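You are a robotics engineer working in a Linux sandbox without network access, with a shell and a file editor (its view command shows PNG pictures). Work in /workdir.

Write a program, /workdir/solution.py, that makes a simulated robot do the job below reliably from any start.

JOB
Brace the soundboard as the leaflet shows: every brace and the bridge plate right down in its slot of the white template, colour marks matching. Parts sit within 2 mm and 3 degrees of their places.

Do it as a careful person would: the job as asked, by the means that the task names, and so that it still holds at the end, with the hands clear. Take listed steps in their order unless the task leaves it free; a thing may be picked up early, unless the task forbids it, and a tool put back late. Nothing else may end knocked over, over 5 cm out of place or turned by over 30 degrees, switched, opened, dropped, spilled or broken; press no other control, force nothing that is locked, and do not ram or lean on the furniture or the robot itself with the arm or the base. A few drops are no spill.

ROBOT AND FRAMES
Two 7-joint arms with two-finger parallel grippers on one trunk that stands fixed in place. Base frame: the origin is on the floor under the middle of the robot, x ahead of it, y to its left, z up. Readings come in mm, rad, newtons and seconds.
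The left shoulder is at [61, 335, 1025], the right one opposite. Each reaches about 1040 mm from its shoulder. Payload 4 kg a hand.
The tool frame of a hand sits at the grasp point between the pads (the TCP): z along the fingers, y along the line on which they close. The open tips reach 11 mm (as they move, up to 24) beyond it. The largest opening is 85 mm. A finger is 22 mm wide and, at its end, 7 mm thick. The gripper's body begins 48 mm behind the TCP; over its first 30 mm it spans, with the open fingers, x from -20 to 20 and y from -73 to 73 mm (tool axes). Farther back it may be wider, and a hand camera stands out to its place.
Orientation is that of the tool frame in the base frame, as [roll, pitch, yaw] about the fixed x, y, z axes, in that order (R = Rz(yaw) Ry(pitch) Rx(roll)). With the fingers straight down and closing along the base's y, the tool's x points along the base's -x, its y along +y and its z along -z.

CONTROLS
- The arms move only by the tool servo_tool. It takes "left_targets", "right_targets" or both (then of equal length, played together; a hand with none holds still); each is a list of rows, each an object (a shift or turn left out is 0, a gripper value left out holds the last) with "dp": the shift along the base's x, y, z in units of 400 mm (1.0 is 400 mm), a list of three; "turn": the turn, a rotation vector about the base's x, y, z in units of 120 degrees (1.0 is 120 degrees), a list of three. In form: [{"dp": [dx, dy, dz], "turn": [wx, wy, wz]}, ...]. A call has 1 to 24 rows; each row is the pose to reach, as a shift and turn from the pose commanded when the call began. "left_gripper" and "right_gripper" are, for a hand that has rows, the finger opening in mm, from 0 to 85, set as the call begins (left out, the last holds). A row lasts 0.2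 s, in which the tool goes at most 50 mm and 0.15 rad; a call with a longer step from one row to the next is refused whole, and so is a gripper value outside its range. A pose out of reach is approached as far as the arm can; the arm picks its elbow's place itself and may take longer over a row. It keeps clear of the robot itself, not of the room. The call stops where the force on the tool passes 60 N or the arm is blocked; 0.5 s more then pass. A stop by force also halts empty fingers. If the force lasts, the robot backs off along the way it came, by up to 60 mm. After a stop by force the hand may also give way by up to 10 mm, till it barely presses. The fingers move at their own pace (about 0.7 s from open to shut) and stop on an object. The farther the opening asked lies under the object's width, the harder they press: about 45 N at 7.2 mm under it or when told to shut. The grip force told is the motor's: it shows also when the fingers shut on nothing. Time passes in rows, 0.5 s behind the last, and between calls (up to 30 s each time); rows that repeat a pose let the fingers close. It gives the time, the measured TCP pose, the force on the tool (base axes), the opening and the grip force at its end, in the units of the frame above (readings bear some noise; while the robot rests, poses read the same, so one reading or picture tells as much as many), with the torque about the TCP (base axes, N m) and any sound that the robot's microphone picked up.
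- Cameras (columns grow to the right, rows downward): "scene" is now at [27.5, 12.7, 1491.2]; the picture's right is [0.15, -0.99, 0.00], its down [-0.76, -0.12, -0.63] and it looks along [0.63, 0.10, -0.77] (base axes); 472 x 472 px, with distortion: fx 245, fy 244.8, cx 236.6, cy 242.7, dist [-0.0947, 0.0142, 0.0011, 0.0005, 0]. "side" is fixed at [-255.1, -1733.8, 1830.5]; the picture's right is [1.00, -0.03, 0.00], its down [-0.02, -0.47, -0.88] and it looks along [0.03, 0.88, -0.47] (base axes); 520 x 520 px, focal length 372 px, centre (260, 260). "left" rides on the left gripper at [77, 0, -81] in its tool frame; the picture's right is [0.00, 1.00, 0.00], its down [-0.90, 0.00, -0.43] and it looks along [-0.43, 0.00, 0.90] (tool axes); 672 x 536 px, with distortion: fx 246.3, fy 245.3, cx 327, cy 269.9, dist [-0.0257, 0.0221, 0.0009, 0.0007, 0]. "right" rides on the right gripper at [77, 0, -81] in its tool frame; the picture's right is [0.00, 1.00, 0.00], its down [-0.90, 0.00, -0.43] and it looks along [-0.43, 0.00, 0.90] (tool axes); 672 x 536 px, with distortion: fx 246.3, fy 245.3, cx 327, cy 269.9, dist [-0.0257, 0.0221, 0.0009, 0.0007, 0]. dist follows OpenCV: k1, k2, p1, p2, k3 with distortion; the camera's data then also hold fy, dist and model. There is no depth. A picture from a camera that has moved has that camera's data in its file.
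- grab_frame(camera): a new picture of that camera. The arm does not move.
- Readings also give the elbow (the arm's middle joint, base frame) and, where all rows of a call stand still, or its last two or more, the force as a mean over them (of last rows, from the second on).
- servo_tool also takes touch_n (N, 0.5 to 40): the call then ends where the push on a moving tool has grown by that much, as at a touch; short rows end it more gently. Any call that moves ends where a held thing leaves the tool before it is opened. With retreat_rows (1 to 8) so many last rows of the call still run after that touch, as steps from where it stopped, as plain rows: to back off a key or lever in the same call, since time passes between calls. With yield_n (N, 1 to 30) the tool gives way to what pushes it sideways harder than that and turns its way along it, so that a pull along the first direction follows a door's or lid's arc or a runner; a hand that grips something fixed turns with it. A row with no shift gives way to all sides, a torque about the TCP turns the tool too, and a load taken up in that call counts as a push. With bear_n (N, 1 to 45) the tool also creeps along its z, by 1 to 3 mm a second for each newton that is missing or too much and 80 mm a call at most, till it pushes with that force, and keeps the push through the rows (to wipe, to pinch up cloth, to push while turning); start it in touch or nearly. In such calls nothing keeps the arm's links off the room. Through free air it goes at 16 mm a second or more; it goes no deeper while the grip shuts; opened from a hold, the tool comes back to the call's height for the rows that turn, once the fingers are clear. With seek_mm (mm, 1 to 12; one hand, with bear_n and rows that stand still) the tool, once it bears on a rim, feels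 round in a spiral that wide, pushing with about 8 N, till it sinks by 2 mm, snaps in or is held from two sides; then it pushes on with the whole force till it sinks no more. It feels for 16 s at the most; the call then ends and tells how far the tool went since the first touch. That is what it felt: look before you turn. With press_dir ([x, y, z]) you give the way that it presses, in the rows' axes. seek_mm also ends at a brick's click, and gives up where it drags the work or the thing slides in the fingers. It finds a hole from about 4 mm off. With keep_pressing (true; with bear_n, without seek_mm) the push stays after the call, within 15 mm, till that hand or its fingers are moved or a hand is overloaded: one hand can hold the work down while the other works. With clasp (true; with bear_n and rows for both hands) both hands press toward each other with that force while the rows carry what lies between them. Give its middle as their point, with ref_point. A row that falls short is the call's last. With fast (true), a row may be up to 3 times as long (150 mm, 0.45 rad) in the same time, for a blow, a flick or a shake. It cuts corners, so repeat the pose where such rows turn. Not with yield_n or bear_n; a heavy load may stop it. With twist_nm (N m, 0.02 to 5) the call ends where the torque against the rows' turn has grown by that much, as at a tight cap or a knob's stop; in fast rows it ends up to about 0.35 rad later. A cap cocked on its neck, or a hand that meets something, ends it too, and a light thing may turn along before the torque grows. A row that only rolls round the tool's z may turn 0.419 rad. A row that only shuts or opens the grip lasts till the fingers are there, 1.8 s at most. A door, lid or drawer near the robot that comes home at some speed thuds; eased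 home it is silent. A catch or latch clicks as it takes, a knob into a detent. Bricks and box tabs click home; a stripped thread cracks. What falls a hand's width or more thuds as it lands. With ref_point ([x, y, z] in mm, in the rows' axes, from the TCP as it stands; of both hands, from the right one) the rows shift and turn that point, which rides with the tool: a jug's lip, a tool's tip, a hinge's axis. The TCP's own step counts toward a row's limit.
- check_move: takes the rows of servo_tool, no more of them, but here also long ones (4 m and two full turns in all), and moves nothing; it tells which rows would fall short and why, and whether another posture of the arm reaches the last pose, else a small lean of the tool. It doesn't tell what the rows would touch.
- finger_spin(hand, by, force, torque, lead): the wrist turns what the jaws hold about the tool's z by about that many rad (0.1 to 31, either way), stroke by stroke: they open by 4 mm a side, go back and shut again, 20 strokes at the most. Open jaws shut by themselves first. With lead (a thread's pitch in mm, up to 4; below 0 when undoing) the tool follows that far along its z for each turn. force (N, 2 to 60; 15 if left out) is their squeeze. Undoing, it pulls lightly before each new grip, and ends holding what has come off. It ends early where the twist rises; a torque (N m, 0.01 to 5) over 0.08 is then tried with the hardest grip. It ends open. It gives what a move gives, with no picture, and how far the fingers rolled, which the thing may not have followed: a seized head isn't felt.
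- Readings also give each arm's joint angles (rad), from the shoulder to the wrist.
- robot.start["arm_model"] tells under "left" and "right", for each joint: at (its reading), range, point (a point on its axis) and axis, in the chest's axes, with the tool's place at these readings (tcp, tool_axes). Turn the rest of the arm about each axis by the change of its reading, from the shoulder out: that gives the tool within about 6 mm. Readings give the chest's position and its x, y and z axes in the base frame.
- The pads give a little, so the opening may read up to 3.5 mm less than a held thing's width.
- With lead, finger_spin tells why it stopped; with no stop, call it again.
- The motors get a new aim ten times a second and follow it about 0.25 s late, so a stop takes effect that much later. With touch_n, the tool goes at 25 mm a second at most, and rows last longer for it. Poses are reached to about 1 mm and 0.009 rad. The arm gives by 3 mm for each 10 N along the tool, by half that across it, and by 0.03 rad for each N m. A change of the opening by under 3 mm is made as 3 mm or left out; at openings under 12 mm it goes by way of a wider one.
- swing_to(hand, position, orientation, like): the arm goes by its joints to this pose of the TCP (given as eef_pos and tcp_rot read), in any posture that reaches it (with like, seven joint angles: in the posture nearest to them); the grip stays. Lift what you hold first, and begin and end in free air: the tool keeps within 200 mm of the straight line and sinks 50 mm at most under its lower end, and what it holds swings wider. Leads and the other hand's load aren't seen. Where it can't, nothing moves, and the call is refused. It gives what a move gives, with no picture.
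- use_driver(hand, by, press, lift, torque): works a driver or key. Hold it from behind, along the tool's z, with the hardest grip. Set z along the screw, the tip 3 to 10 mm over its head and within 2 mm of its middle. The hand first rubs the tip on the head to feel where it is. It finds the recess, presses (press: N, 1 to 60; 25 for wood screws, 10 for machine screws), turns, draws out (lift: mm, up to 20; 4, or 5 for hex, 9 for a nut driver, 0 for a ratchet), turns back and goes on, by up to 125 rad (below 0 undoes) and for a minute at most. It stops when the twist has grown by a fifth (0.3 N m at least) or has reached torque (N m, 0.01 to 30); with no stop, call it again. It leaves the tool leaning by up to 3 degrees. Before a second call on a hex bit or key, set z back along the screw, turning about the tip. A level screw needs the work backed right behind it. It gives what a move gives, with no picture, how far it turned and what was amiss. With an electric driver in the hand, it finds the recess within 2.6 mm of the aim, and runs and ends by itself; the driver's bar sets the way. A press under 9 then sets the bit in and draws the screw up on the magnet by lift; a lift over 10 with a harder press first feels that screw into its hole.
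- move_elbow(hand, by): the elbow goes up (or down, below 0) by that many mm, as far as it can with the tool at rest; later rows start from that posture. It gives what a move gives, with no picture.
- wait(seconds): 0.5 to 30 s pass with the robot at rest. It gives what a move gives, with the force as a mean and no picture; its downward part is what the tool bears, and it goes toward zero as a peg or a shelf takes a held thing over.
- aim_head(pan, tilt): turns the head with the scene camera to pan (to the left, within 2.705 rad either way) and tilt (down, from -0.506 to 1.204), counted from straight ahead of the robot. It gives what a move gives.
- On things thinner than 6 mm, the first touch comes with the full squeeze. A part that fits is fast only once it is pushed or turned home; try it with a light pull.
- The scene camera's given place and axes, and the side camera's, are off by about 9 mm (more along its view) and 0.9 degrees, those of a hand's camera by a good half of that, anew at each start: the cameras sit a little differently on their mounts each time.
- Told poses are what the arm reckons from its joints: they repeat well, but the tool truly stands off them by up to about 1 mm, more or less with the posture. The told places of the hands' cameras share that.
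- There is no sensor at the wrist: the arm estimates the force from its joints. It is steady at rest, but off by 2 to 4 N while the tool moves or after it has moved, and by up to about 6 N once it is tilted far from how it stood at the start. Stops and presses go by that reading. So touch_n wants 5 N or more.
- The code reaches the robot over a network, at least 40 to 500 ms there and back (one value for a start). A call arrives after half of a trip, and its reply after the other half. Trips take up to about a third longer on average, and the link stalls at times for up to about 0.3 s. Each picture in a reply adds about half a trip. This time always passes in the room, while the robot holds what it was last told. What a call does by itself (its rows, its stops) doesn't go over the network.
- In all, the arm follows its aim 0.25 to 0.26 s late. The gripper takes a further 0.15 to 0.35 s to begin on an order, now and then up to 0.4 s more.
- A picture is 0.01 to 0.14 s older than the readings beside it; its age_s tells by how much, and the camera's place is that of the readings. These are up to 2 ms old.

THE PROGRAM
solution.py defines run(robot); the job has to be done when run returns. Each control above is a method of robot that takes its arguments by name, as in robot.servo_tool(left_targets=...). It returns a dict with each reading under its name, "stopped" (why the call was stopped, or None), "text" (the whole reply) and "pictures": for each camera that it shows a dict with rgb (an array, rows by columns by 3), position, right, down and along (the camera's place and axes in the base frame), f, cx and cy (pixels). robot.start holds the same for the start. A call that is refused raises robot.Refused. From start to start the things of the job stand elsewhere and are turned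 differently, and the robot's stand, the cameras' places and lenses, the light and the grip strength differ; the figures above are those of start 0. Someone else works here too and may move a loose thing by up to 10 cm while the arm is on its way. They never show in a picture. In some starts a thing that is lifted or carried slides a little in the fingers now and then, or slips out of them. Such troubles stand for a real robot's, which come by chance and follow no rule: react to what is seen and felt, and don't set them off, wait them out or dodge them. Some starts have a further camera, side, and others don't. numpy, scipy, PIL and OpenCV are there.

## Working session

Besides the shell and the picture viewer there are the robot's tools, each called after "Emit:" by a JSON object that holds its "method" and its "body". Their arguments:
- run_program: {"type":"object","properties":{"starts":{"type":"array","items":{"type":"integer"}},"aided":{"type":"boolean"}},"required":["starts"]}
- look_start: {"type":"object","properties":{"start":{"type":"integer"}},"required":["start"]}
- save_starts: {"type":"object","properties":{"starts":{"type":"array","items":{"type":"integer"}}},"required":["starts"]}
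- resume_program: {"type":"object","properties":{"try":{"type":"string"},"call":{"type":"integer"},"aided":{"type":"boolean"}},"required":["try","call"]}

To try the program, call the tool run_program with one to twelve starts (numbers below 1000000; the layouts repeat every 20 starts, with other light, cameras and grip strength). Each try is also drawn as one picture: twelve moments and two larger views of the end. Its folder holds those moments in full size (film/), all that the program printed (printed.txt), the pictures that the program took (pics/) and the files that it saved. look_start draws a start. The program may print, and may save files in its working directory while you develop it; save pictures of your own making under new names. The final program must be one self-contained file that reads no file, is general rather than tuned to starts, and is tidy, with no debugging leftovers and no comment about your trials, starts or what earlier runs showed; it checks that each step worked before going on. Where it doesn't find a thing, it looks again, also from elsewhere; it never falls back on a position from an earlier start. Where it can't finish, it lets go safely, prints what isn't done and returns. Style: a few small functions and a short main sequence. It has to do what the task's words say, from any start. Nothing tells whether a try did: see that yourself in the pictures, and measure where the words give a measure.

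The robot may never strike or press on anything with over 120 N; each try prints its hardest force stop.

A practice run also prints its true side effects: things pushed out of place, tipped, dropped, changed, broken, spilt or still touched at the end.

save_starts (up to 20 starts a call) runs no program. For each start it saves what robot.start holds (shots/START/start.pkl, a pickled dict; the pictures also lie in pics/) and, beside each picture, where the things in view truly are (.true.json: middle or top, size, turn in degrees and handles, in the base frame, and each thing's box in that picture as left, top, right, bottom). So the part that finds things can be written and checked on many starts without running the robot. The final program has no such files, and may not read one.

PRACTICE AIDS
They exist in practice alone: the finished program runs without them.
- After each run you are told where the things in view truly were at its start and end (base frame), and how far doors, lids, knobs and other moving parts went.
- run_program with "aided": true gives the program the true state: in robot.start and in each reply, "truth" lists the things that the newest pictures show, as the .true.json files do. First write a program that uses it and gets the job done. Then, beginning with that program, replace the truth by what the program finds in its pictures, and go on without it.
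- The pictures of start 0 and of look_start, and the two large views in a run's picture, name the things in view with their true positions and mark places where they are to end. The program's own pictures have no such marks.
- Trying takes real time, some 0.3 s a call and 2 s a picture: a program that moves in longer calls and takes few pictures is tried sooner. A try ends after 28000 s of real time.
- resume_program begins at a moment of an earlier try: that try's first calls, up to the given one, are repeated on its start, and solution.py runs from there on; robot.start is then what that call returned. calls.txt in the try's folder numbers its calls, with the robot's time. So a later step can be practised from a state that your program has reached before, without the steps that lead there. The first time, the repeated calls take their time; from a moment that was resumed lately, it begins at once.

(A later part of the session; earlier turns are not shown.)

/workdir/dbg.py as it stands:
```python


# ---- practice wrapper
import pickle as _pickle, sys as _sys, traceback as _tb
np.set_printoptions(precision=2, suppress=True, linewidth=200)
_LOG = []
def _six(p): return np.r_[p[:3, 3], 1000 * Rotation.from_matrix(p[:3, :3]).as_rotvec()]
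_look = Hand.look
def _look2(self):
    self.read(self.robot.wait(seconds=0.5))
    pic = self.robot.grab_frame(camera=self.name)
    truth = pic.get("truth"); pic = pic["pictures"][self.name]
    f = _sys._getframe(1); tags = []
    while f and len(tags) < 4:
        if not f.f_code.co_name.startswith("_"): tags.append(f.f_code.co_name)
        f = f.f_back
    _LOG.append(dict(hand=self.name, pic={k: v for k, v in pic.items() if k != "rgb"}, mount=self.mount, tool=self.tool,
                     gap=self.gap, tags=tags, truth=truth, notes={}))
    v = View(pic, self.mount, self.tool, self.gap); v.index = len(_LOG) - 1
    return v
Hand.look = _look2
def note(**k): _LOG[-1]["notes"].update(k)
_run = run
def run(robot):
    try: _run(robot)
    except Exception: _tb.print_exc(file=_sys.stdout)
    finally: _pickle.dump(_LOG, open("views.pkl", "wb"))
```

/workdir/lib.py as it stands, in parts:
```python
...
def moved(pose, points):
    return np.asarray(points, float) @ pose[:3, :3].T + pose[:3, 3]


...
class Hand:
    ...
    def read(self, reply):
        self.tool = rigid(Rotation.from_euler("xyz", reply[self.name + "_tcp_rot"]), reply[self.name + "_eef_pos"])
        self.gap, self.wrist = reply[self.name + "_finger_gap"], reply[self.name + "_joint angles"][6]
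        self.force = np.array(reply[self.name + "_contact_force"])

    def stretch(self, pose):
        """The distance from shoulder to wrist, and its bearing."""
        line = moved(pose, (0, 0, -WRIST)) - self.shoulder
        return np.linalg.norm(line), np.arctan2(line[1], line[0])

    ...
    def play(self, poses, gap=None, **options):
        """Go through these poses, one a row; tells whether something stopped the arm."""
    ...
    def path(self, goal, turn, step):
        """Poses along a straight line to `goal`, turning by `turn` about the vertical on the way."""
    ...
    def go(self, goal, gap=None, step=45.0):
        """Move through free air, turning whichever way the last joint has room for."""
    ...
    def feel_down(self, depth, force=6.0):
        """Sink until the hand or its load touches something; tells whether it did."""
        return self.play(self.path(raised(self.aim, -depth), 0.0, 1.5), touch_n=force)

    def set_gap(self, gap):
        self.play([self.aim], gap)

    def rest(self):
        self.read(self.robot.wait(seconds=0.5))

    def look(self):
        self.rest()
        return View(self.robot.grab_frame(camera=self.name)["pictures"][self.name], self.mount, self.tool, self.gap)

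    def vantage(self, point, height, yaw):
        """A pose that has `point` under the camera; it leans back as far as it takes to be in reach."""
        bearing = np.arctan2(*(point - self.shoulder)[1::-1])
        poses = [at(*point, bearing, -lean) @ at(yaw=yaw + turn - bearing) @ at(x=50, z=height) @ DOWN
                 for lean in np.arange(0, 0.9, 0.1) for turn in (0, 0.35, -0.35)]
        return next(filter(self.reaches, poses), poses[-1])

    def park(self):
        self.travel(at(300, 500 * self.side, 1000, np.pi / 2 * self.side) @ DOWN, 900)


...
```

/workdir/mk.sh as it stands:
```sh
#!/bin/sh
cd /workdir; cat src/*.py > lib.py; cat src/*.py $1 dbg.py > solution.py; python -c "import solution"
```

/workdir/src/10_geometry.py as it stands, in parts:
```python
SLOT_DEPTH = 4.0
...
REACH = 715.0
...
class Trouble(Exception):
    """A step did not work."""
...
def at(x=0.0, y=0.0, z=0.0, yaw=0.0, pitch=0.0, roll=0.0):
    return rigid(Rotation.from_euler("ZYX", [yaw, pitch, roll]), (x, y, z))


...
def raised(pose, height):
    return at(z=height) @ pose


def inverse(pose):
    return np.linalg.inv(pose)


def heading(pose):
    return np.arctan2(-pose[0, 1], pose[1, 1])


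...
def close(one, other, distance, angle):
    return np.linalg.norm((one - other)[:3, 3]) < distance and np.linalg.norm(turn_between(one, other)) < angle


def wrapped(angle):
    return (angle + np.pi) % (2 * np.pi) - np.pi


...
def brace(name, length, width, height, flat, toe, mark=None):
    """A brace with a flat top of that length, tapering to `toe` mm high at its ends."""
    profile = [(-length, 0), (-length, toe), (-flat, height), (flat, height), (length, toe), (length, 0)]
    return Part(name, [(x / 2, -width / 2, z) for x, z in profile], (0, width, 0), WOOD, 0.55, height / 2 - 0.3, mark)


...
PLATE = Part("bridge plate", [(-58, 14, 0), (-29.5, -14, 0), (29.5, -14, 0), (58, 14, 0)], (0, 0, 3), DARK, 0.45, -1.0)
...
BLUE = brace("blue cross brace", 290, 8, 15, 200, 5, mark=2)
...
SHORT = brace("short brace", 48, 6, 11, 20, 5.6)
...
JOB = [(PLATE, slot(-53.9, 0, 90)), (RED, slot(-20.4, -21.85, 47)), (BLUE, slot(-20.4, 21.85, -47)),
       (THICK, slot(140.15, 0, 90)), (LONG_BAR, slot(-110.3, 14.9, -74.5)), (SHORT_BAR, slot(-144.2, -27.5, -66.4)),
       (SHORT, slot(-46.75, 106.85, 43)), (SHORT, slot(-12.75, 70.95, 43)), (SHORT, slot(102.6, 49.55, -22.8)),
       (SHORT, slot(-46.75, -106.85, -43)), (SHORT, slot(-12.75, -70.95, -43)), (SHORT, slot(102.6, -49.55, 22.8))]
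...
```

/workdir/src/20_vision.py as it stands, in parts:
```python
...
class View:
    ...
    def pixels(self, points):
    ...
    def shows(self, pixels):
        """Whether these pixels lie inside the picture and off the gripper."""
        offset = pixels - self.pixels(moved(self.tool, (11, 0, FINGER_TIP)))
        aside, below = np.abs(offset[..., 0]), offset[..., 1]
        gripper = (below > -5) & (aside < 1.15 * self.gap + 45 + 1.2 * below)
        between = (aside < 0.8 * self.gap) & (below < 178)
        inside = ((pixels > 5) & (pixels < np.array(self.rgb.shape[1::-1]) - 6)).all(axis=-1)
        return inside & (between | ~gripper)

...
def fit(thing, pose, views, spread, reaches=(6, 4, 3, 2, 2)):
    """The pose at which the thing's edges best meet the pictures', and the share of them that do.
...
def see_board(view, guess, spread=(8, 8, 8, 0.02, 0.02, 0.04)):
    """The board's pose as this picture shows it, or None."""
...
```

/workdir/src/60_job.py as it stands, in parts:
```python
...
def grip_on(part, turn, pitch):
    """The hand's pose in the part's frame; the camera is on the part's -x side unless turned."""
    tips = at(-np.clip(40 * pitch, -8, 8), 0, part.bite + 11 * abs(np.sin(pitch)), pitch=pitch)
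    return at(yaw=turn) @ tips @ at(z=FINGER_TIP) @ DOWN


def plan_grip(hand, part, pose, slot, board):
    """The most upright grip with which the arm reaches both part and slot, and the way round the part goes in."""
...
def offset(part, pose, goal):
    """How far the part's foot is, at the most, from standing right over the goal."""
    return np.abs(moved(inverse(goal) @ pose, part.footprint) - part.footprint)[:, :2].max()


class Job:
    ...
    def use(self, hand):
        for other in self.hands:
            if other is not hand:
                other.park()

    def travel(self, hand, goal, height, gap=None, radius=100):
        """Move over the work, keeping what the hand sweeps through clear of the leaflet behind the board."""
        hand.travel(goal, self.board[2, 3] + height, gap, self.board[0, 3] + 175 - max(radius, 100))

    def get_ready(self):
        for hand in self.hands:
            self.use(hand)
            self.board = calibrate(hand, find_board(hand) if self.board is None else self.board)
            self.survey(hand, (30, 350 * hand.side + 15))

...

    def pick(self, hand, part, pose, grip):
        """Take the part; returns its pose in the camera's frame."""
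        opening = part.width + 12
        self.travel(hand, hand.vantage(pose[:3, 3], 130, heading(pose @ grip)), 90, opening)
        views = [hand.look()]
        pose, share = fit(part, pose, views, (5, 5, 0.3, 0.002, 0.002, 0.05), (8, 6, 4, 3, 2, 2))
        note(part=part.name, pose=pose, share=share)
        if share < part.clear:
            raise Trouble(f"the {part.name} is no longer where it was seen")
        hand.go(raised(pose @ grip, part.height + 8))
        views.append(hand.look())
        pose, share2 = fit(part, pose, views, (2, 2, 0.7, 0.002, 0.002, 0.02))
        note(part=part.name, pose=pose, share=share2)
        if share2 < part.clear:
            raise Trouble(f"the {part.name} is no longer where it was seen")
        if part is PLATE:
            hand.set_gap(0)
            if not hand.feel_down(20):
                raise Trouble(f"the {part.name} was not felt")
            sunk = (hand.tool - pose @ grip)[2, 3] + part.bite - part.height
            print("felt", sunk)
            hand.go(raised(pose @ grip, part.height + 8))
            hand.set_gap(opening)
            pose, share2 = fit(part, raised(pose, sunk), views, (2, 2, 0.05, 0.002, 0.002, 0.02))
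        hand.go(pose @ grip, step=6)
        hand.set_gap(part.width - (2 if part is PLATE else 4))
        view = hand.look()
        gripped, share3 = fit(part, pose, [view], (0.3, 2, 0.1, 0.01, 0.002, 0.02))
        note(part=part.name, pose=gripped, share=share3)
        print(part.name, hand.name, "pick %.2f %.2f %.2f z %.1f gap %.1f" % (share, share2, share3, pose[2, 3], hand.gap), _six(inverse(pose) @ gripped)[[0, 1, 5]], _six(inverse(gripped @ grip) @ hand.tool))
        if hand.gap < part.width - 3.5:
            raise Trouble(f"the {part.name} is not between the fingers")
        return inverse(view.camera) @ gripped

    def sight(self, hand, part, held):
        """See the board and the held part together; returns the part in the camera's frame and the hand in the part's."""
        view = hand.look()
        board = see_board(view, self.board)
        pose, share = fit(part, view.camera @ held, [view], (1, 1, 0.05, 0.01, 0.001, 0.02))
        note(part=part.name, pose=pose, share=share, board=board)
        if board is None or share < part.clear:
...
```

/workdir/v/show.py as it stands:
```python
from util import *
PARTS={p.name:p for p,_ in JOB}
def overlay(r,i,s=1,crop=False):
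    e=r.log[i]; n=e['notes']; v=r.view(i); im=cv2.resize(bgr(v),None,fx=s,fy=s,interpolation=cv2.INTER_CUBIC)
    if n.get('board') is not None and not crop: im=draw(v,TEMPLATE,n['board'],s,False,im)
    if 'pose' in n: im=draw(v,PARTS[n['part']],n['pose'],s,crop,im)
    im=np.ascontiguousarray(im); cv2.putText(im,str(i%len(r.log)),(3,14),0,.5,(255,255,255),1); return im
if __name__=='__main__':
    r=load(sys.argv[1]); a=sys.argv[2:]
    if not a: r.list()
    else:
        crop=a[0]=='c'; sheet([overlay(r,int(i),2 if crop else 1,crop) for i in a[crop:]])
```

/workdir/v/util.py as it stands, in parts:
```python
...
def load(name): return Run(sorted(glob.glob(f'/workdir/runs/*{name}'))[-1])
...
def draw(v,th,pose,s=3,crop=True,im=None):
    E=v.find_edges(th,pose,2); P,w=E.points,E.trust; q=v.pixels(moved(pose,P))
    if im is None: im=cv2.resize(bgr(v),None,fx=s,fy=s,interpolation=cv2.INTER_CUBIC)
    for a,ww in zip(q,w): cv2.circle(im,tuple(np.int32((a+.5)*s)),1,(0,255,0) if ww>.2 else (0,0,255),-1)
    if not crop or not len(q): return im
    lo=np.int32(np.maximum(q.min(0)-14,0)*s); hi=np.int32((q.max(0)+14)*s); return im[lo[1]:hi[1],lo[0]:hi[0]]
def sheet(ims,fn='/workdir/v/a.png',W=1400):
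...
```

View /workdir/v/a.png

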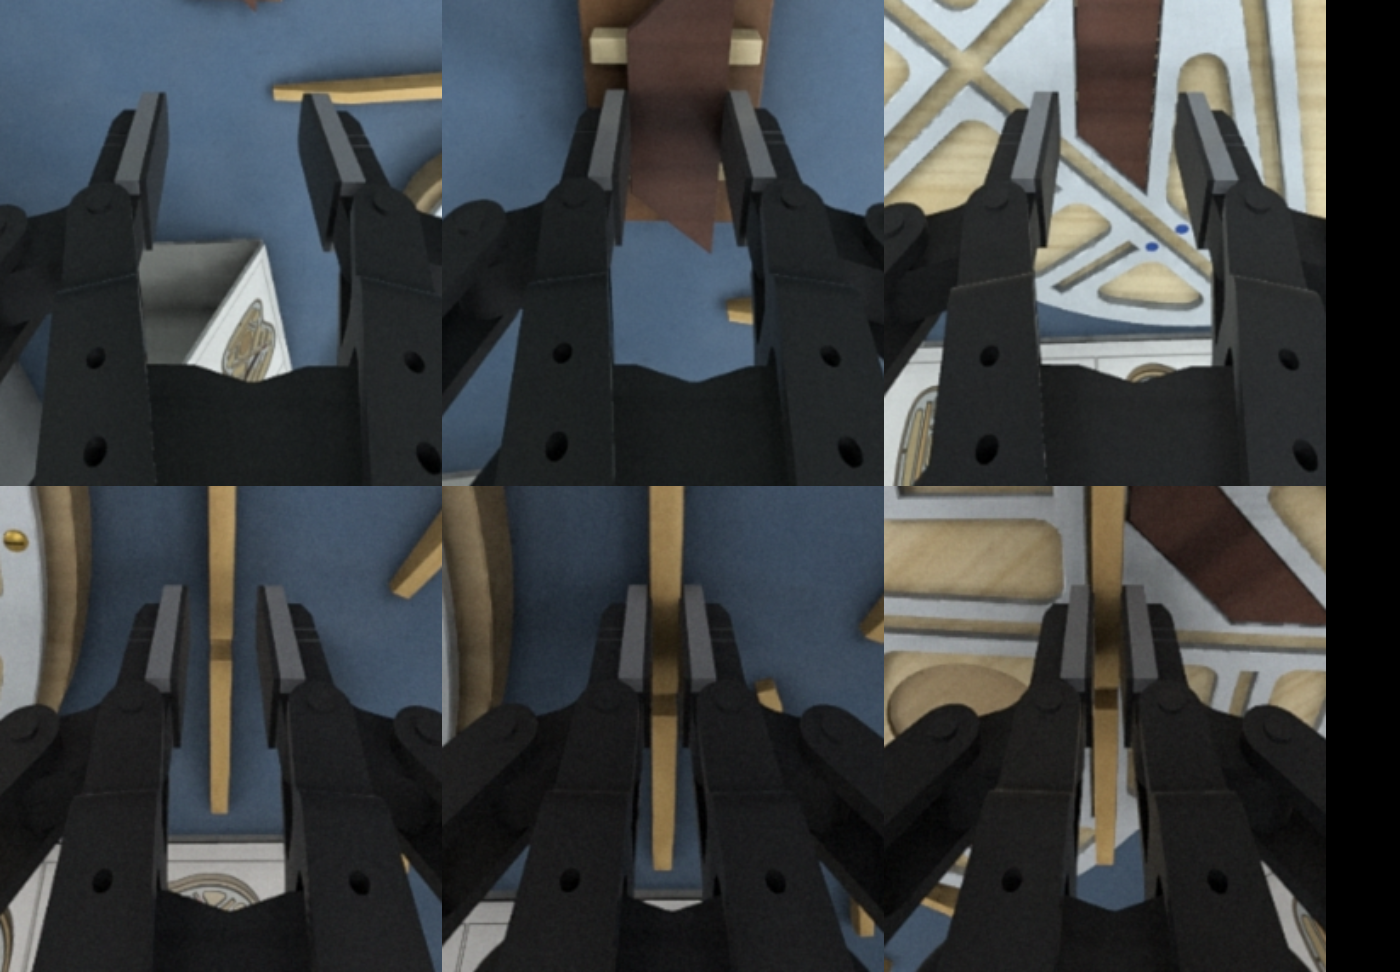

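```bash
cd /workdir && python - <<'E'
s=open('src/20_vision.py').read()
s=s.replace("(below < 178)","(below < max(182 - self.gap, 150))")
open('src/20_vision.py','w').write(s)
s=open('src/10_geometry.py').read()
s=s.replace("WOOD, 0.55, height / 2 - 0.3, mark)","WOOD, 0.55, 5.0, mark)")
open('src/10_geometry.py','w').write(s)
s=open('src/60_job.py').read()
a=s.index("    def pick(self"); 
s=s[:a]+'''    def pick(self, hand, part, pose, grip):
        """Take the part; returns its pose in the camera's frame."""
        opening = part.width + 12
        self.travel(hand, hand.vantage(pose[:3, 3], 130, heading(pose @ grip)), 90, opening)
        views = [hand.look()]
        pose, share = fit(part, pose, views, (5, 5, 0.3, 0.002, 0.002, 0.05), (8, 6, 4, 3, 2, 2))
        note(part=part.name, pose=pose, share=share)
        if share < part.clear:
            raise Trouble(f"the {part.name} is no longer where it was seen")
        hand.go(raised(pose @ grip, part.height + 8))
        views.append(hand.look())
        pose, share2 = fit(part, pose, views, (2, 2, 0.7, 0.002, 0.002, 0.02))
        note(part=part.name, pose=pose, share=share2)
        if share2 < part.clear:
            raise Trouble(f"the {part.name} is no longer where it was seen")
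        if part is PLATE:
            hand.set_gap(0)
            if not hand.feel_down(20):
                raise Trouble(f"the {part.name} was not felt")
            sunk = (hand.tool - pose @ grip)[2, 3] + part.bite - part.height
            hand.go(raised(pose @ grip, part.height + 8))
            hand.set_gap(opening)
            pose, share2 = fit(part, raised(pose, sunk), views, (2, 2, 0.05, 0.002, 0.002, 0.02))
        hand.go(pose @ grip, step=6)
        hand.set_gap(part.width - (2 if part is PLATE else 4))
        view = hand.look()
        gripped, share3 = fit(part, pose, [view], (0.3, 2, 0.1, 0.01, 0.002, 0.02))
        note(part=part.name, pose=gripped, share=share3)
        log(part.name, hand.name, "pick %.2f %.2f %.2f z %.1f gap %.1f" % (share, share2, share3, pose[2, 3], hand.gap), _six(inverse(pose) @ gripped)[[0, 1, 5]], _six(inverse(gripped @ grip) @ hand.tool))
        if hand.gap < part.width - (1.5 if part is PLATE else 3):
            raise Trouble(f"the {part.name} is not between the fingers")
        return inverse(view.camera) @ gripped

    def sight(self, hand, part, held):
        """See the board and the held part together; returns the part in the camera's frame and the hand in the part's."""
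        view = hand.look()
        if hand.gap < part.width - (1.5 if part is PLATE else 3):
            raise Trouble(f"the {part.name} slipped out of the fingers")
        board = see_board(view, self.board)
        pose, share = fit(part, view.camera @ held, [view], (3, 0.03, 2, 0.001, 0.02, 0.0005), (8, 6, 4, 3, 2, 2))
        note(part=part.name, pose=pose, share=share, board=board)
        log("  held %.2f" % share, _six(inverse(view.camera @ held) @ pose), end="")
        if board is None:
            raise Trouble("the board is not to be seen")
        self.board = board
        if close(pose, view.camera @ held, 1.3, 0.015):
            pose = view.camera @ held
        return inverse(view.camera) @ pose, inverse(pose) @ hand.tool

    def place(self, hand, part, held, grip, seat):
        top = SLOT_DEPTH + 30
        self.travel(hand, raised(self.board @ seat @ grip, SLOT_DEPTH + 20), (seat @ grip)[2, 3] + top, radius=part.length / 2)
        for hover in (6.5 if part is BLUE else 3, 0):
            held, grip = self.sight(hand, part, held)
            goal = self.board @ seat
            log(" at", _six(inverse(goal) @ hand.tool @ inverse(grip)))
            if hover:
                hand.go(raised(goal @ grip, SLOT_DEPTH + hover), step=6)
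        if part is PLATE:
            for attempt in range(12):
                hand.go(raised(goal @ grip, SLOT_DEPTH + 1.0) if attempt == 0 else hand.aim, step=2)
                hand.rest()
                now = hand.tool @ inverse(grip)
                log("   plate", _six(inverse(goal) @ now))
                if offset(part, now, goal) < 0.35:
                    break
                error = inverse(goal) @ now
                hand.aim, aim = hand.aim, goal @ at(-0.6 * error[0, 3], -0.6 * error[1, 3], 0, -0.6 * heading(error)) @ inverse(goal) @ hand.aim
                hand.play([goal @ at(1, 1, 2, 0.02) @ inverse(goal) @ aim] * 2 + [aim])
        else:
            hand.play(hand.path(raised(goal @ grip, -3), wrapped(heading(goal @ grip) - heading(hand.aim)), 1.5), touch_n=12)
            for attempt in range(4):
                hand.rest()
                now = inverse(goal) @ hand.tool @ inverse(grip)
                log("   down", _six(now), hand.force)
                if now[2, 3] < 1.5:
                    break
                size = 0.8 + 0.4 * attempt
                hand.play([goal @ at(size * np.sin(0.9 * row), size * np.sin(1.4 * row), now[2, 3] - 5,
                                     1.3 * size / (part.length / 2) * np.sin(0.6 * row)) @ grip for row in range(19)]
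                          + [raised(goal @ grip, now[2, 3] - 5)])
        hand.set_gap(part.width + 7)
        hand.go(raised(goal @ grip, part.height + 12), step=10)

    def check(self, hand, part, grip, seat):
        view = hand.look()
        self.board = see_board(view, self.board)
        pose, share = fit(part, self.board @ seat, [view], (2, 2, 0.1, 0.01, 0.001, 0.02))
        note(part=part.name, pose=pose, share=share, board=self.board)
        top = raised(self.board @ seat @ grip, part.height - part.bite)
        hand.play([raised(top, 12)] * 4 + [raised(top, 9), raised(top, 6)], 0)
        hand.feel_down(14)
        hand.rest()
        log("  released %.2f" % share, _six(inverse(self.board @ seat) @ pose), "felt %.2f" % (hand.tool - top)[2, 3], hand.force)
        hand.go(raised(top, 15), step=10)

    def fit_part(self, part):
        sighting = next(one for one in sorted(self.sightings, key=lambda one: -one[0].side * (part is SHORT)) if one[1] is part)
        self.sightings = [one for one in self.sightings if one is not sighting]
        hand, _, pose = sighting
        other = self.hands[hand is self.hands[0]]
        free = [index for index, (kind, _) in enumerate(JOB) if kind is part and index not in self.placed]
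        upright = {index: self.board @ JOB[index][1] @ grip_on(part, 0, 0) for index in free}
        index = max(free, key=lambda index: (hand.stretch(upright[index])[0] < REACH, other.stretch(upright[index])[0]))
        grip, seat = plan_grip(hand, part, pose, JOB[index][1], self.board)
        self.use(hand)
        held = self.pick(hand, part, pose, grip)
        self.place(hand, part, held, grip, seat)
        self.check(hand, part, grip, seat)
        self.placed.append(index)


def run(robot):
    job = Job(robot)
    job.get_ready()
    log([(h.name[0], p.name[:7]) for h, p, _ in job.sightings])
    for part, _ in JOB:
        try:
            job.fit_part(part)
        except (Trouble, StopIteration) as trouble:
            print("TROUBLE", part.name, trouble)
    for hand in job.hands:
        hand.park()
'''
open('src/60_job.py','w').write(s)
s=open('dbg.py').read()
s=s.replace("_run = run","_TXT = open('log.txt', 'w') if __name__ != 'solution' else None\ndef log(*a, **k): print(*a, **k, file=_TXT, flush=True)\n_run = run")
s=s.replace("    except Exception: _tb.print_exc(file=_sys.stdout)","    except Exception: _tb.print_exc(file=_sys.stdout)")
s=s.replace("_TXT = open('log.txt', 'w') if __name__ != 'solution' else None\ndef log(*a, **k): print(*a, **k, file=_TXT, flush=True)","def log(*a, **k):\n    with open('log.txt', 'a') as f: print(*a, **k, file=f)")
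open('dbg.py','w').write(s)
E
./mk.sh; tail -12 dbg.py
```

```text
                     gap=self.gap, tags=tags, truth=truth, notes={}))
    v = View(pic, self.mount, self.tool, self.gap); v.index = len(_LOG) - 1
    return v
Hand.look = _look2
def note(**k): _LOG[-1]["notes"].update(k)
def log(*a, **k):
    with open('log.txt', 'a') as f: print(*a, **k, file=f)
_run = run
def run(robot):
    try: _run(robot)
    except Exception: _tb.print_exc(file=_sys.stdout)
    finally: _pickle.dump(_LOG, open("views.pkl", "wb"))
```

Emit:
{"method": "run_program", "body": {"starts": [27], "aided": true}}

```text
start 27: the program ran to its end; ended at 726 s after 449 calls; force stops 0; side effects: none; picture: runs/013_start27/film.png
truly, at the start (base frame, mm): red-marked cross brace middle [569.0, 243.0, 747.0], turned 4.0 degrees; blue-marked cross brace middle [612.0, -254.0, 747.0], turned 3.0 degrees; thick upper brace middle [462.0, -313.0, 748.0], turned 2.0 degrees; long tone bar middle [511.0, 390.0, 747.0], turned 168.0 degrees; short tone bar middle [515.0, 330.0, 747.0], turned 161.0 degrees; short brace middle [623.0, 289.0, 745.0], turned 24.0 degrees; short brace middle [738.0, 350.0, 745.0], turned 15.0 degrees; short brace middle [674.0, 342.0, 745.0], turned -78.0 degrees; short brace middle [507.0, -356.0, 745.0], turned -12.0 degrees; short brace middle [398.0, -358.0, 745.0], turned -51.0 degrees; short brace middle [671.0, -377.0, 745.0], turned 1.0 degrees; rosewood bridge plate middle [770.0, -368.0, 759.0], turned -7.0 degrees; spruce soundboard middle [552.0, -9.0, 754.0], turned -90.0 degrees; wing nut middle [557.0, 622.0, 759.0], turned -48.0 degrees; wing nut middle [602.0, 622.0, 759.0], turned -48.0 degrees; brass locating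 pin middle [650.0, 652.0, 766.0], turned -90.0 degrees
truly, at the end (base frame, mm): red-marked cross brace middle [530.0, 2.0, 770.0], turned -43.0 degrees; blue-marked cross brace middle [574.0, 3.0, 770.0], turned -137.0 degrees; thick upper brace middle [552.0, -157.0, 771.0], turned 0.0 degrees; long tone bar middle [566.0, 92.0, 769.0], turned 15.0 degrees; short tone bar middle [525.0, 127.0, 769.0], turned 24.0 degrees; short brace middle [659.0, 28.0, 768.0], turned -47.0 degrees; short brace middle [602.0, -120.0, 768.0], turned -112.0 degrees; short brace middle [622.0, -5.0, 768.0], turned -47.0 degrees; short brace middle [445.0, 29.0, 768.0], turned 48.0 degrees; short brace middle [503.0, -121.0, 768.0], turned -66.0 degrees; short brace middle [481.0, -5.0, 768.0], turned -133.0 degrees; rosewood bridge plate middle [552.0, 37.0, 764.0], turned -90.0 degrees; wing nut middle [557.0, 622.0, 759.0], turned -48.0 degrees; wing nut middle [557.0, 680.0, 759.0], turned -70.0 degrees; wing nut middle [602.0, 622.0, 759.0], turned -48.0 degrees; wing nut middle [557.0, 738.0, 759.0], turned -55.0 degrees
```

```bash
cd /workdir && cat runs/013_start27/log.txt
```

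```text
[('r', 'short b'), ('r', 'short b'), ('r', 'blue cr'), ('r', 'short b'), ('r', 'thick u'), ('r', 'bridge '), ('l', 'short b'), ('l', 'red cro'), ('l', 'short t'), ('l', 'short b'), ('l', 'short b'), ('l', 'long to')]
bridge plate right pick 0.72 0.80 0.69 z 758.2 gap 28.1 [ 0.23  0.41 -7.02] [-0.08 -0.08  0.4   0.06 -0.39 -4.98]
  held 0.97 [ 0.34  0.01 -0.19  0.    8.89  0.05] at [ -0.21  -0.95  22.71  -4.2    6.34 -11.42]
  held 0.74 [ 0.29  0.   -0.03  0.02  6.8   0.04] at [ 0.46  0.36  6.99 -3.75  6.03 -3.27]
   plate [ 0.05  0.16  5.39 -3.75  6.03 -3.27]
  released 0.90 [ 0.99  0.22  0.02 -0.67  0.12 -4.46] felt -0.09 [-1.1 -1.1  0.5]
red cross brace left pick 0.88 0.94 0.96 z 739.8 gap 8.0 [ 0.17 -0.88 -1.97] [ 0.    0.09 -0.18  5.13  5.12 -2.06]
  held 0.89 [ 0.13 -0.06  0.75  0.99  1.34  0.92] at [ 0.3   1.32 24.98  3.24 -0.88 -2.01]
  held 0.94 [ 0.14 -0.03  0.81  0.51  1.65  0.28] at [ 0.56 -0.09  7.36 -3.01  4.68 -1.96]
   down [ 0.81 -0.68 -0.34 -3.01  4.68 -1.96] [ 0.1 -0.6  2.5]
  released 0.62 [ 0.8  -0.09 -0.01 -0.05  0.66 -0.77] felt -0.81 [-1.  -1.1  1. ]
blue cross brace right pick 0.88 0.87 0.77 z 740.7 gap 8.0 [-0.03  0.76 -1.5 ] [  0.58  -0.34  -0.47 -12.57  -3.31   2.21]
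  held 0.71 [ 0.06 -0.04  0.37  0.34  2.47  0.31] at [ 1.49 -0.34 23.08 -8.86 -1.15  2.23]
  held 0.72 [ 0.03 -0.05  0.17  0.34  3.7   0.49] at [ 0.06 -0.87 10.48  3.58  0.72 -6.38]
   down [-1.28 -0.59  4.78  2.58  0.72 -6.38] [-2.8 -0.4 10.2]
   down [-1.31 -0.29  4.78  5.6   3.71 -7.39] [-0.9  0.   6.9]
   down [-1.33 -0.2   4.58  1.58  1.73 -5.38] [-1.7 -0.4  7.5]
   down [-0.1  -0.39  0.18  5.58  1.72 -3.38] [-1.2 -0.6 -0.5]
  released 0.91 [  0.32  -0.34  -0.02 -14.1    0.7    0.31] felt -0.40 [-0.3 -0.1  0.4]
thick upper brace right pick 0.92 0.96 0.98 z 740.0 gap 12.1 [ 0.16  0.71 -0.57] [ 0.27 -0.    0.53 -1.24 -0.44 -0.22]
  held 1.00 [ 0.   -0.02  0.34  0.19 -2.57  0.13] at [-0.43  0.14 25.28 -3.83 -0.64 -0.98]
  held 0.64 [ 0.09 -0.01  0.7   0.18  3.24 -0.01] at [-0.44  0.28  6.83 -3.88 -1.34 -0.94]
   down [-0.15  0.26  0.63 -3.88 -1.34 -0.94] [-2.8 -0.8  7. ]
  released 1.00 [-0.59  0.02 -0.03  3.8   0.4  -0.72] felt 0.37 [-0.1 -0.7 -0.5]
long tone bar left pick 0.92 0.92 0.96 z 740.0 gap 6.8 [ 0.07  0.03 -6.59] [-0.5  -0.1   0.1   2.33 -0.92  0.73]
  held 0.76 [-0.09 -0.04  0.2   0.44 -1.09  0.26] at [ 0.33  0.99 24.51 -2.17 -2.29 -3.52]
  held 0.58 [-0.13  0.    0.91 -0.03  3.35 -0.09] at [-0.8   0.64  6.77 -2.24 -2.73 -3.68]
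   down [ 0.03  0.11 -1.04 -4.24 -0.72 -4.68] [-0.6 -0.1  3.5]
  released 0.50 [-0.3   0.03 -0.02  2.52  0.27 -1.67] felt -0.96 [-0.9 -0.1  2.4]
short tone bar left pick 0.75 0.83 0.68 z 739.9 gap 6.8 [ 0.03  0.1  -4.76] [-0.07 -0.25  0.03  0.07 -2.02 -0.27]
  held 0.92 [ -2.04  -0.03   0.1    0.32 -26.43   0.2 ] at [ -2.27  -0.1   24.4   -0.58 -27.99   4.27]
  held 0.88 [-0.33 -0.02 -0.43  0.24  0.96  0.25] at [-0.09 -0.06  7.24  1.06 -7.57 -2.09]
   down [-1.08 -0.29 -0.22 -4.13  6.43 -0.96] [-1.6  1.8  4.9]
  released 0.92 [ 0.21  0.04 -0.02  8.52  0.21 -0.76] felt -0.87 [-1.   0.9 -0.4]
short brace left pick 0.75 0.75 0.17 z 739.0 gap 6.5 [0.34 0.09 4.43] [ 0.37 -0.26  0.21  4.59 -2.63  8.73]
  held 0.64 [ 1.19 -0.   -0.77 -0.01 12.19  0.03] at [ 1.55  0.66 23.71  1.35 10.03  4.14]
  held 0.73 [-2.95 -0.01  1.81  0.04 -8.35  0.05] at [-2.19  0.16  8.91 -5.48 -2.03  4.7 ]
   down [-0.34  0.07  0.42 -3.48 -0.03 -4.29] [-2.9  1.8  6. ]
  released 0.42 [-1.28 -0.09  0.   -0.4   0.   -0.35] felt -0.65 [-0.2  1.8  0.9]
short brace left pick 0.75 0.75 0.90 z 738.8 gap 6.5 [-0.41  0.1  11.49] [ 1.03 -0.64  0.29  1.69 -5.35 13.35]
  held 0.70 [ 0.92  0.01 -0.6  -0.05  2.12  0.02] at [ 0.2  -0.95 23.73  4.43 -3.61 15.36]
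  held 0.48 [  0.46  -0.    -1.19   0.02 -16.79   0.01] at [  1.58  -0.13   5.69   4.5  -20.87   6.38]
   down [ 0.31 -0.22 -0.59  1.73  3.16  6.45] [-0.8  1.   4.7]
  released 0.75 [-2.08  0.12  0.   -0.3  -0.03 -2.32] felt -0.90 [-0.7 -0.3  0.3]
short brace left pick 0.89 0.77 0.57 z 738.8 gap 6.5 [-0.17 -0.15 -7.45] [ 0.    0.33 -0.14  2.61 -4.85 -7.76]
  held 0.23 [ 0.19 -0.01  0.67  0.02  0.91  0.04] at [ 0.05  0.27 23.72  9.63  2.63 -8.44]
  held 0.36 [-2.45  0.   -0.43 -0.   -1.19 -0.01] at [-2.12  0.67  6.8   3.69 -2.91  0.61]
   down [-0.98 -0.24 -0.7   2.48  0.08 -0.39] [-1.6  3.4  4.6]
  released 0.75 [ 1.72 -0.12  0.   -0.7   0.03  4.19] felt -0.27 [-0.4 -0.2  0.5]
short brace right pick 0.77 0.75 0.38 z 740.0 gap 6.5 [ -0.63   0.82 -24.48] [  0.72   0.35   0.35   4.67  -2.36 -25.08]
  held 0.53 [-1.03  0.01 -0.7   0.01  1.33  0.03] at [ -1.49   1.07  23.51   4.99   0.27 -20.2 ]
  held 0.71 [ 2.26 -0.    0.84  0.02 -1.98 -0.02] at [ 2.04  0.27  8.04  3.05 -2.04  6.29]
   down [ 1.39  0.1   1.14  1.1  -4.07  1.29] [-4.7 -0.9  8.2]
  released 0.67 [-1.83 -0.2   0.    4.16 -0.03  1.84] felt 0.04 [ 0.  -1.   0.2]
short brace right pick 0.75 0.69 0.64 z 739.5 gap 6.5 [  0.6    0.47 -20.89] [  1.29  -0.29   0.08  -9.66  -2.53 -20.16]
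  held 0.77 [ 0.51 -0.   -0.23 -0.   -8.8   0.04] at [  1.35   0.41  23.64   1.23   5.53 -21.48]
  held 0.50 [ -3.01  -0.     2.23   0.   -20.87   0.  ] at [ -2.65  -0.36   9.26   0.81 -16.33  -7.52]
   down [-1.76  0.13  2.21  5.49  4.74 -7.65] [ 0.4 -0.4  7.8]
   down [-1.53  0.11  2.22  5.45  6.75 -5.66] [1.6 0.  8.4]
   down [-1.52 -0.16  2.22  3.42  8.72 -5.62] [ 0.  -0.4  8.2]
   down [-1.34 -0.18  2.23  5.42  9.74 -7.67] [-1.6  0.9  9. ]
  released 0.71 [ 1.51 -0.11  0.   -4.93  0.03  0.48] felt -0.70 [ 0.  -0.3  0. ]
short brace right pick 0.67 0.73 0.50 z 739.8 gap 6.5 [ 0.47 -1.   -2.89] [ 0.76  0.4   0.54 -3.7   1.57 -6.83]
  held 0.72 [ 0.69  0.01 -0.08 -0.04 20.17 -0.05] at [ 1.52 -0.64 24.22 -4.48 18.6  -5.08]
  held 0.25 [-1.85  0.    1.35 -0.02  2.79 -0.04] at [-2.29  0.45  8.    2.28  7.84  3.45]
   down [-1.25 -0.15  1.1  -4.91  8.77  3.32] [-2.4 -0.4  7.5]
  released 0.71 [ 1.9  -0.01  0.   -4.64  0.03 -0.81] felt -0.49 [-1.7 -0.2 -0.1]
```

View /workdir/runs/013_start27/film.png

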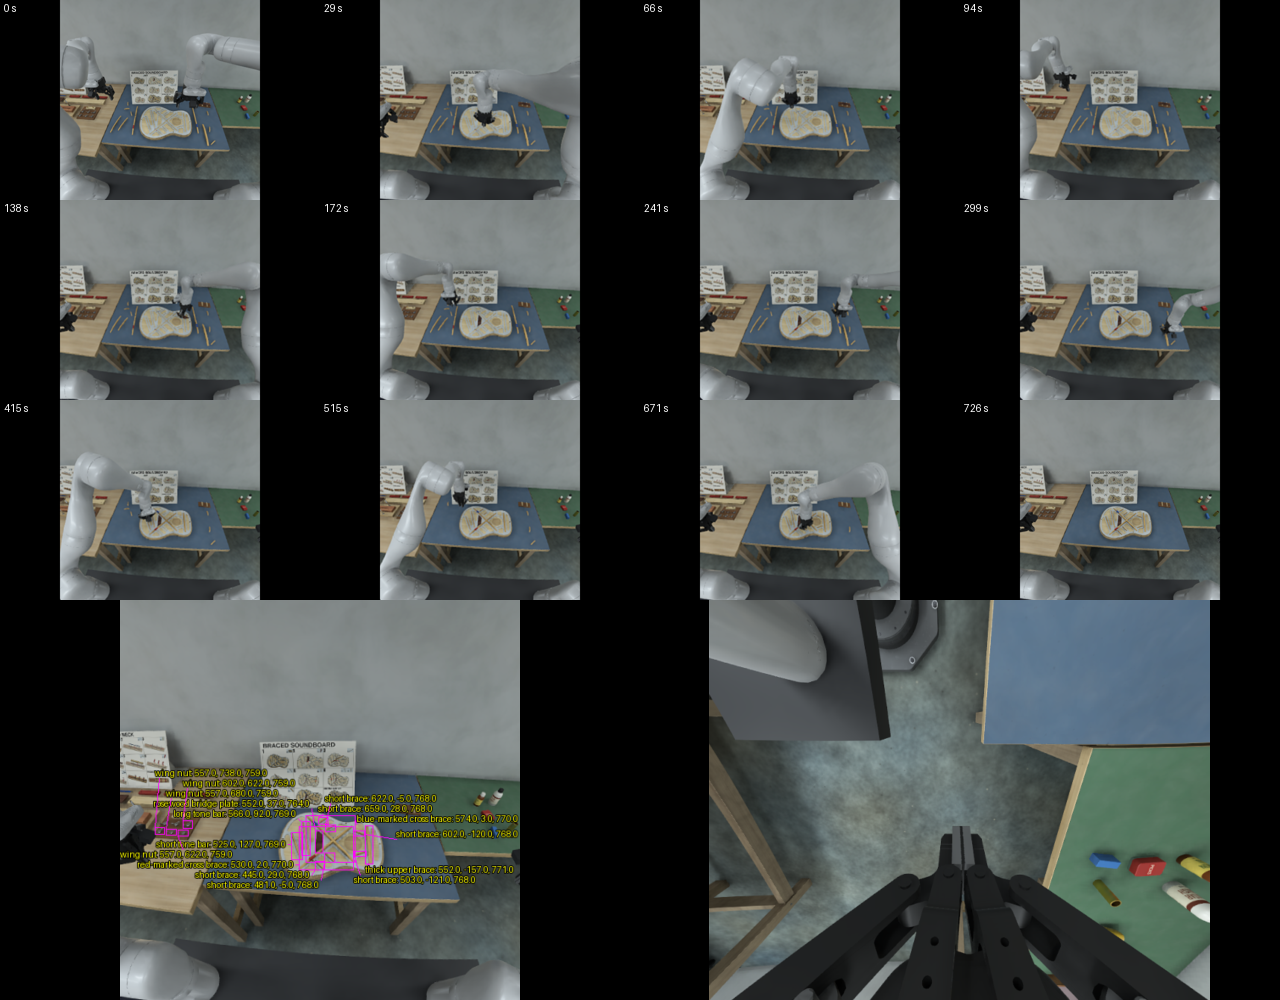

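```bash
cd /workdir && python - <<'E'
import sys; sys.path.insert(0,'v')
from util import *
from show import PARTS
r=load('013_start27')
idx=[i for i,e in enumerate(r.log) if e['notes'].get('part')=='short brace']
print(idx)
ims=[]
for i in idx[:6]+idx[24:30]:
    v=r.view(i); im=draw(v,SHORT,r.log[i]['notes']['pose'],4,False)
    c=v.pixels(moved(r.log[i]['notes']['pose'],(0,0,5)))
    x,y=np.int32(c*4)
    im=np.ascontiguousarray(im[max(y-300,0):y+240,x-115:x+115]); cv2.putText(im,str(i),(3,14),0,.5,(255,255,255),1)
    ims.append(im)
sheet(ims)
print(r.log[idx[0]]['truth'][0] if r.log[idx[0]]['truth'] else None)
E
```

```text
[51, 52, 53, 54, 55, 56, 57, 58, 59, 60, 61, 62, 63, 64, 65, 66, 67, 68, 69, 70, 71, 72, 73, 74, 75, 76, 77, 78, 79, 80, 81, 82, 83, 84, 85, 86]
{'name': 'red-marked cross brace', 'centre': [530.0, 2.0, 770.0], 'size': [290.0, 8.0, 15.0], 'yaw': -43.0, 'tilt': 0, 'foot_top_z': [763.0, 778.0]}
```

View /workdir/v/a.png

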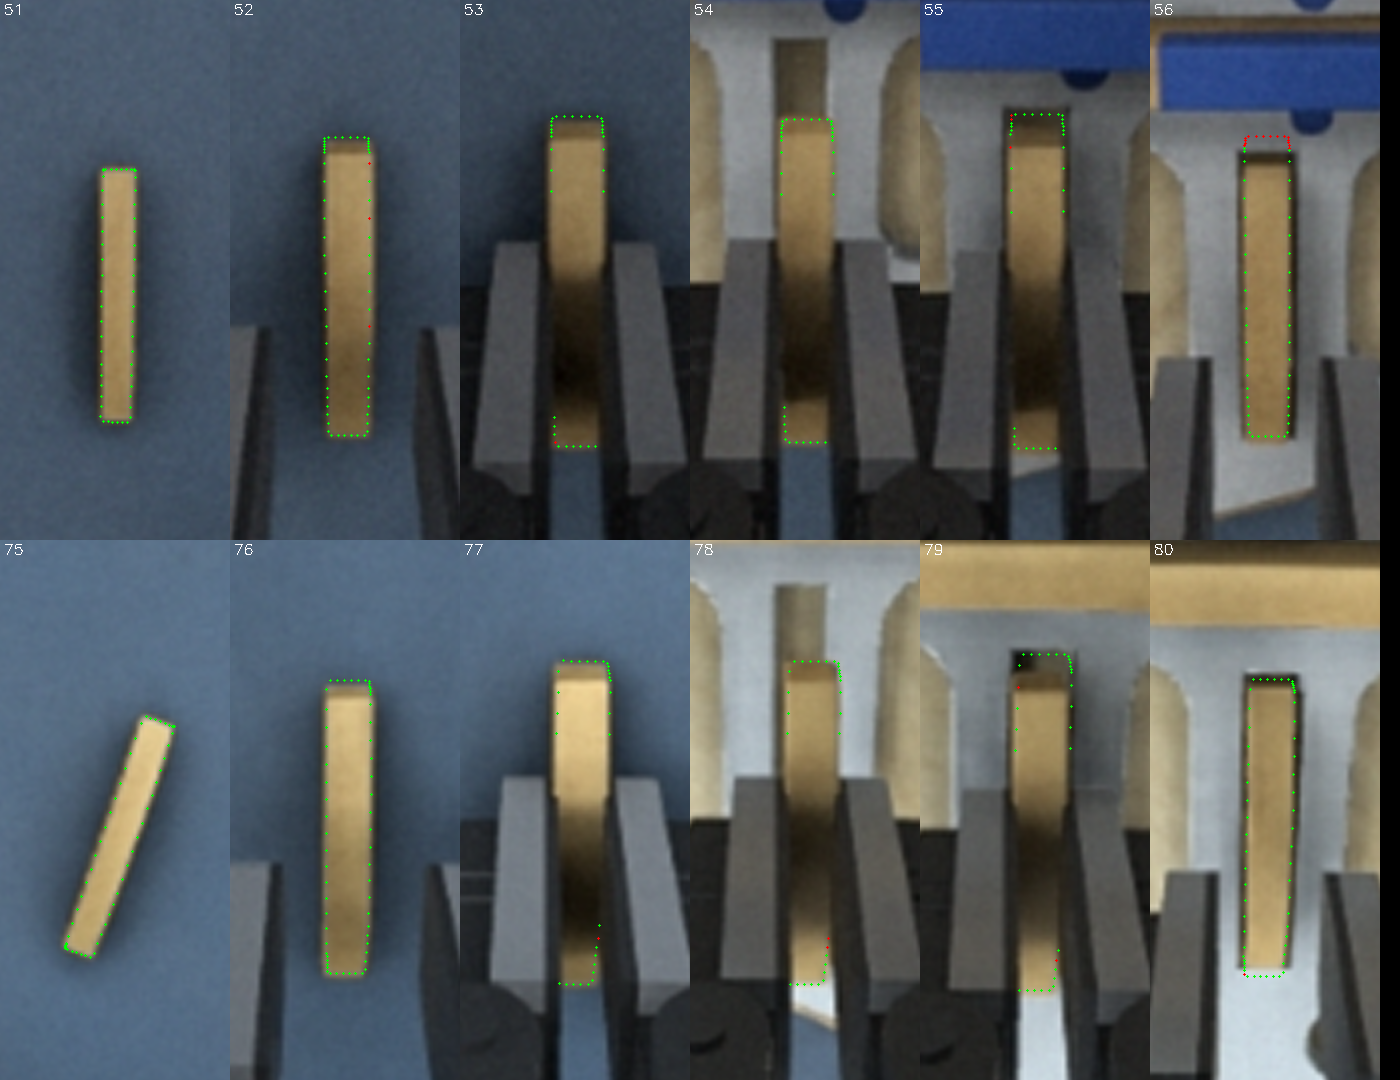

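```bash
cd /workdir && python - <<'E'
s=open('src/60_job.py').read()
s=s.replace('''    def sight(self, hand, part, held):''','''    def sight(self, hand, part, held, first):''')
s=s.replace('''        if close(pose, view.camera @ held, 1.3, 0.015):''','''        if close(pose, view.camera @ held, 1.7, 0.02) or not first:''')
s=s.replace("held, grip = self.sight(hand, part, held)","held, grip = self.sight(hand, part, held, hover)")
s=s.replace('''                size = 0.8 + 0.4 * attempt
                hand.play([goal @ at(size * np.sin(0.9 * row), size * np.sin(1.4 * row), now[2, 3] - 5,
                                     1.3 * size / (part.length / 2) * np.sin(0.6 * row)) @ grip for row in range(19)]
                          + [raised(goal @ grip, now[2, 3] - 5)])
''','''                along, across = 1.8 + 0.8 * attempt, 1.2 + 0.3 * attempt
                hand.play([goal @ at(along * np.sin(0.66 * row), across * np.sin(1.65 * row), now[2, 3] - 5,
                                     across / (part.length / 2) * np.sin(0.99 * row)) @ grip for row in range(20)])
''')
s=s.replace('''"felt %.2f" % (hand.tool - top)[2, 3], hand.force)''','''"felt %.2f" % (hand.tool - top)[2, 3], _six(self.board))''')
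open('src/60_job.py','w').write(s)
E
./mk.sh
```

```text
(no output)
```

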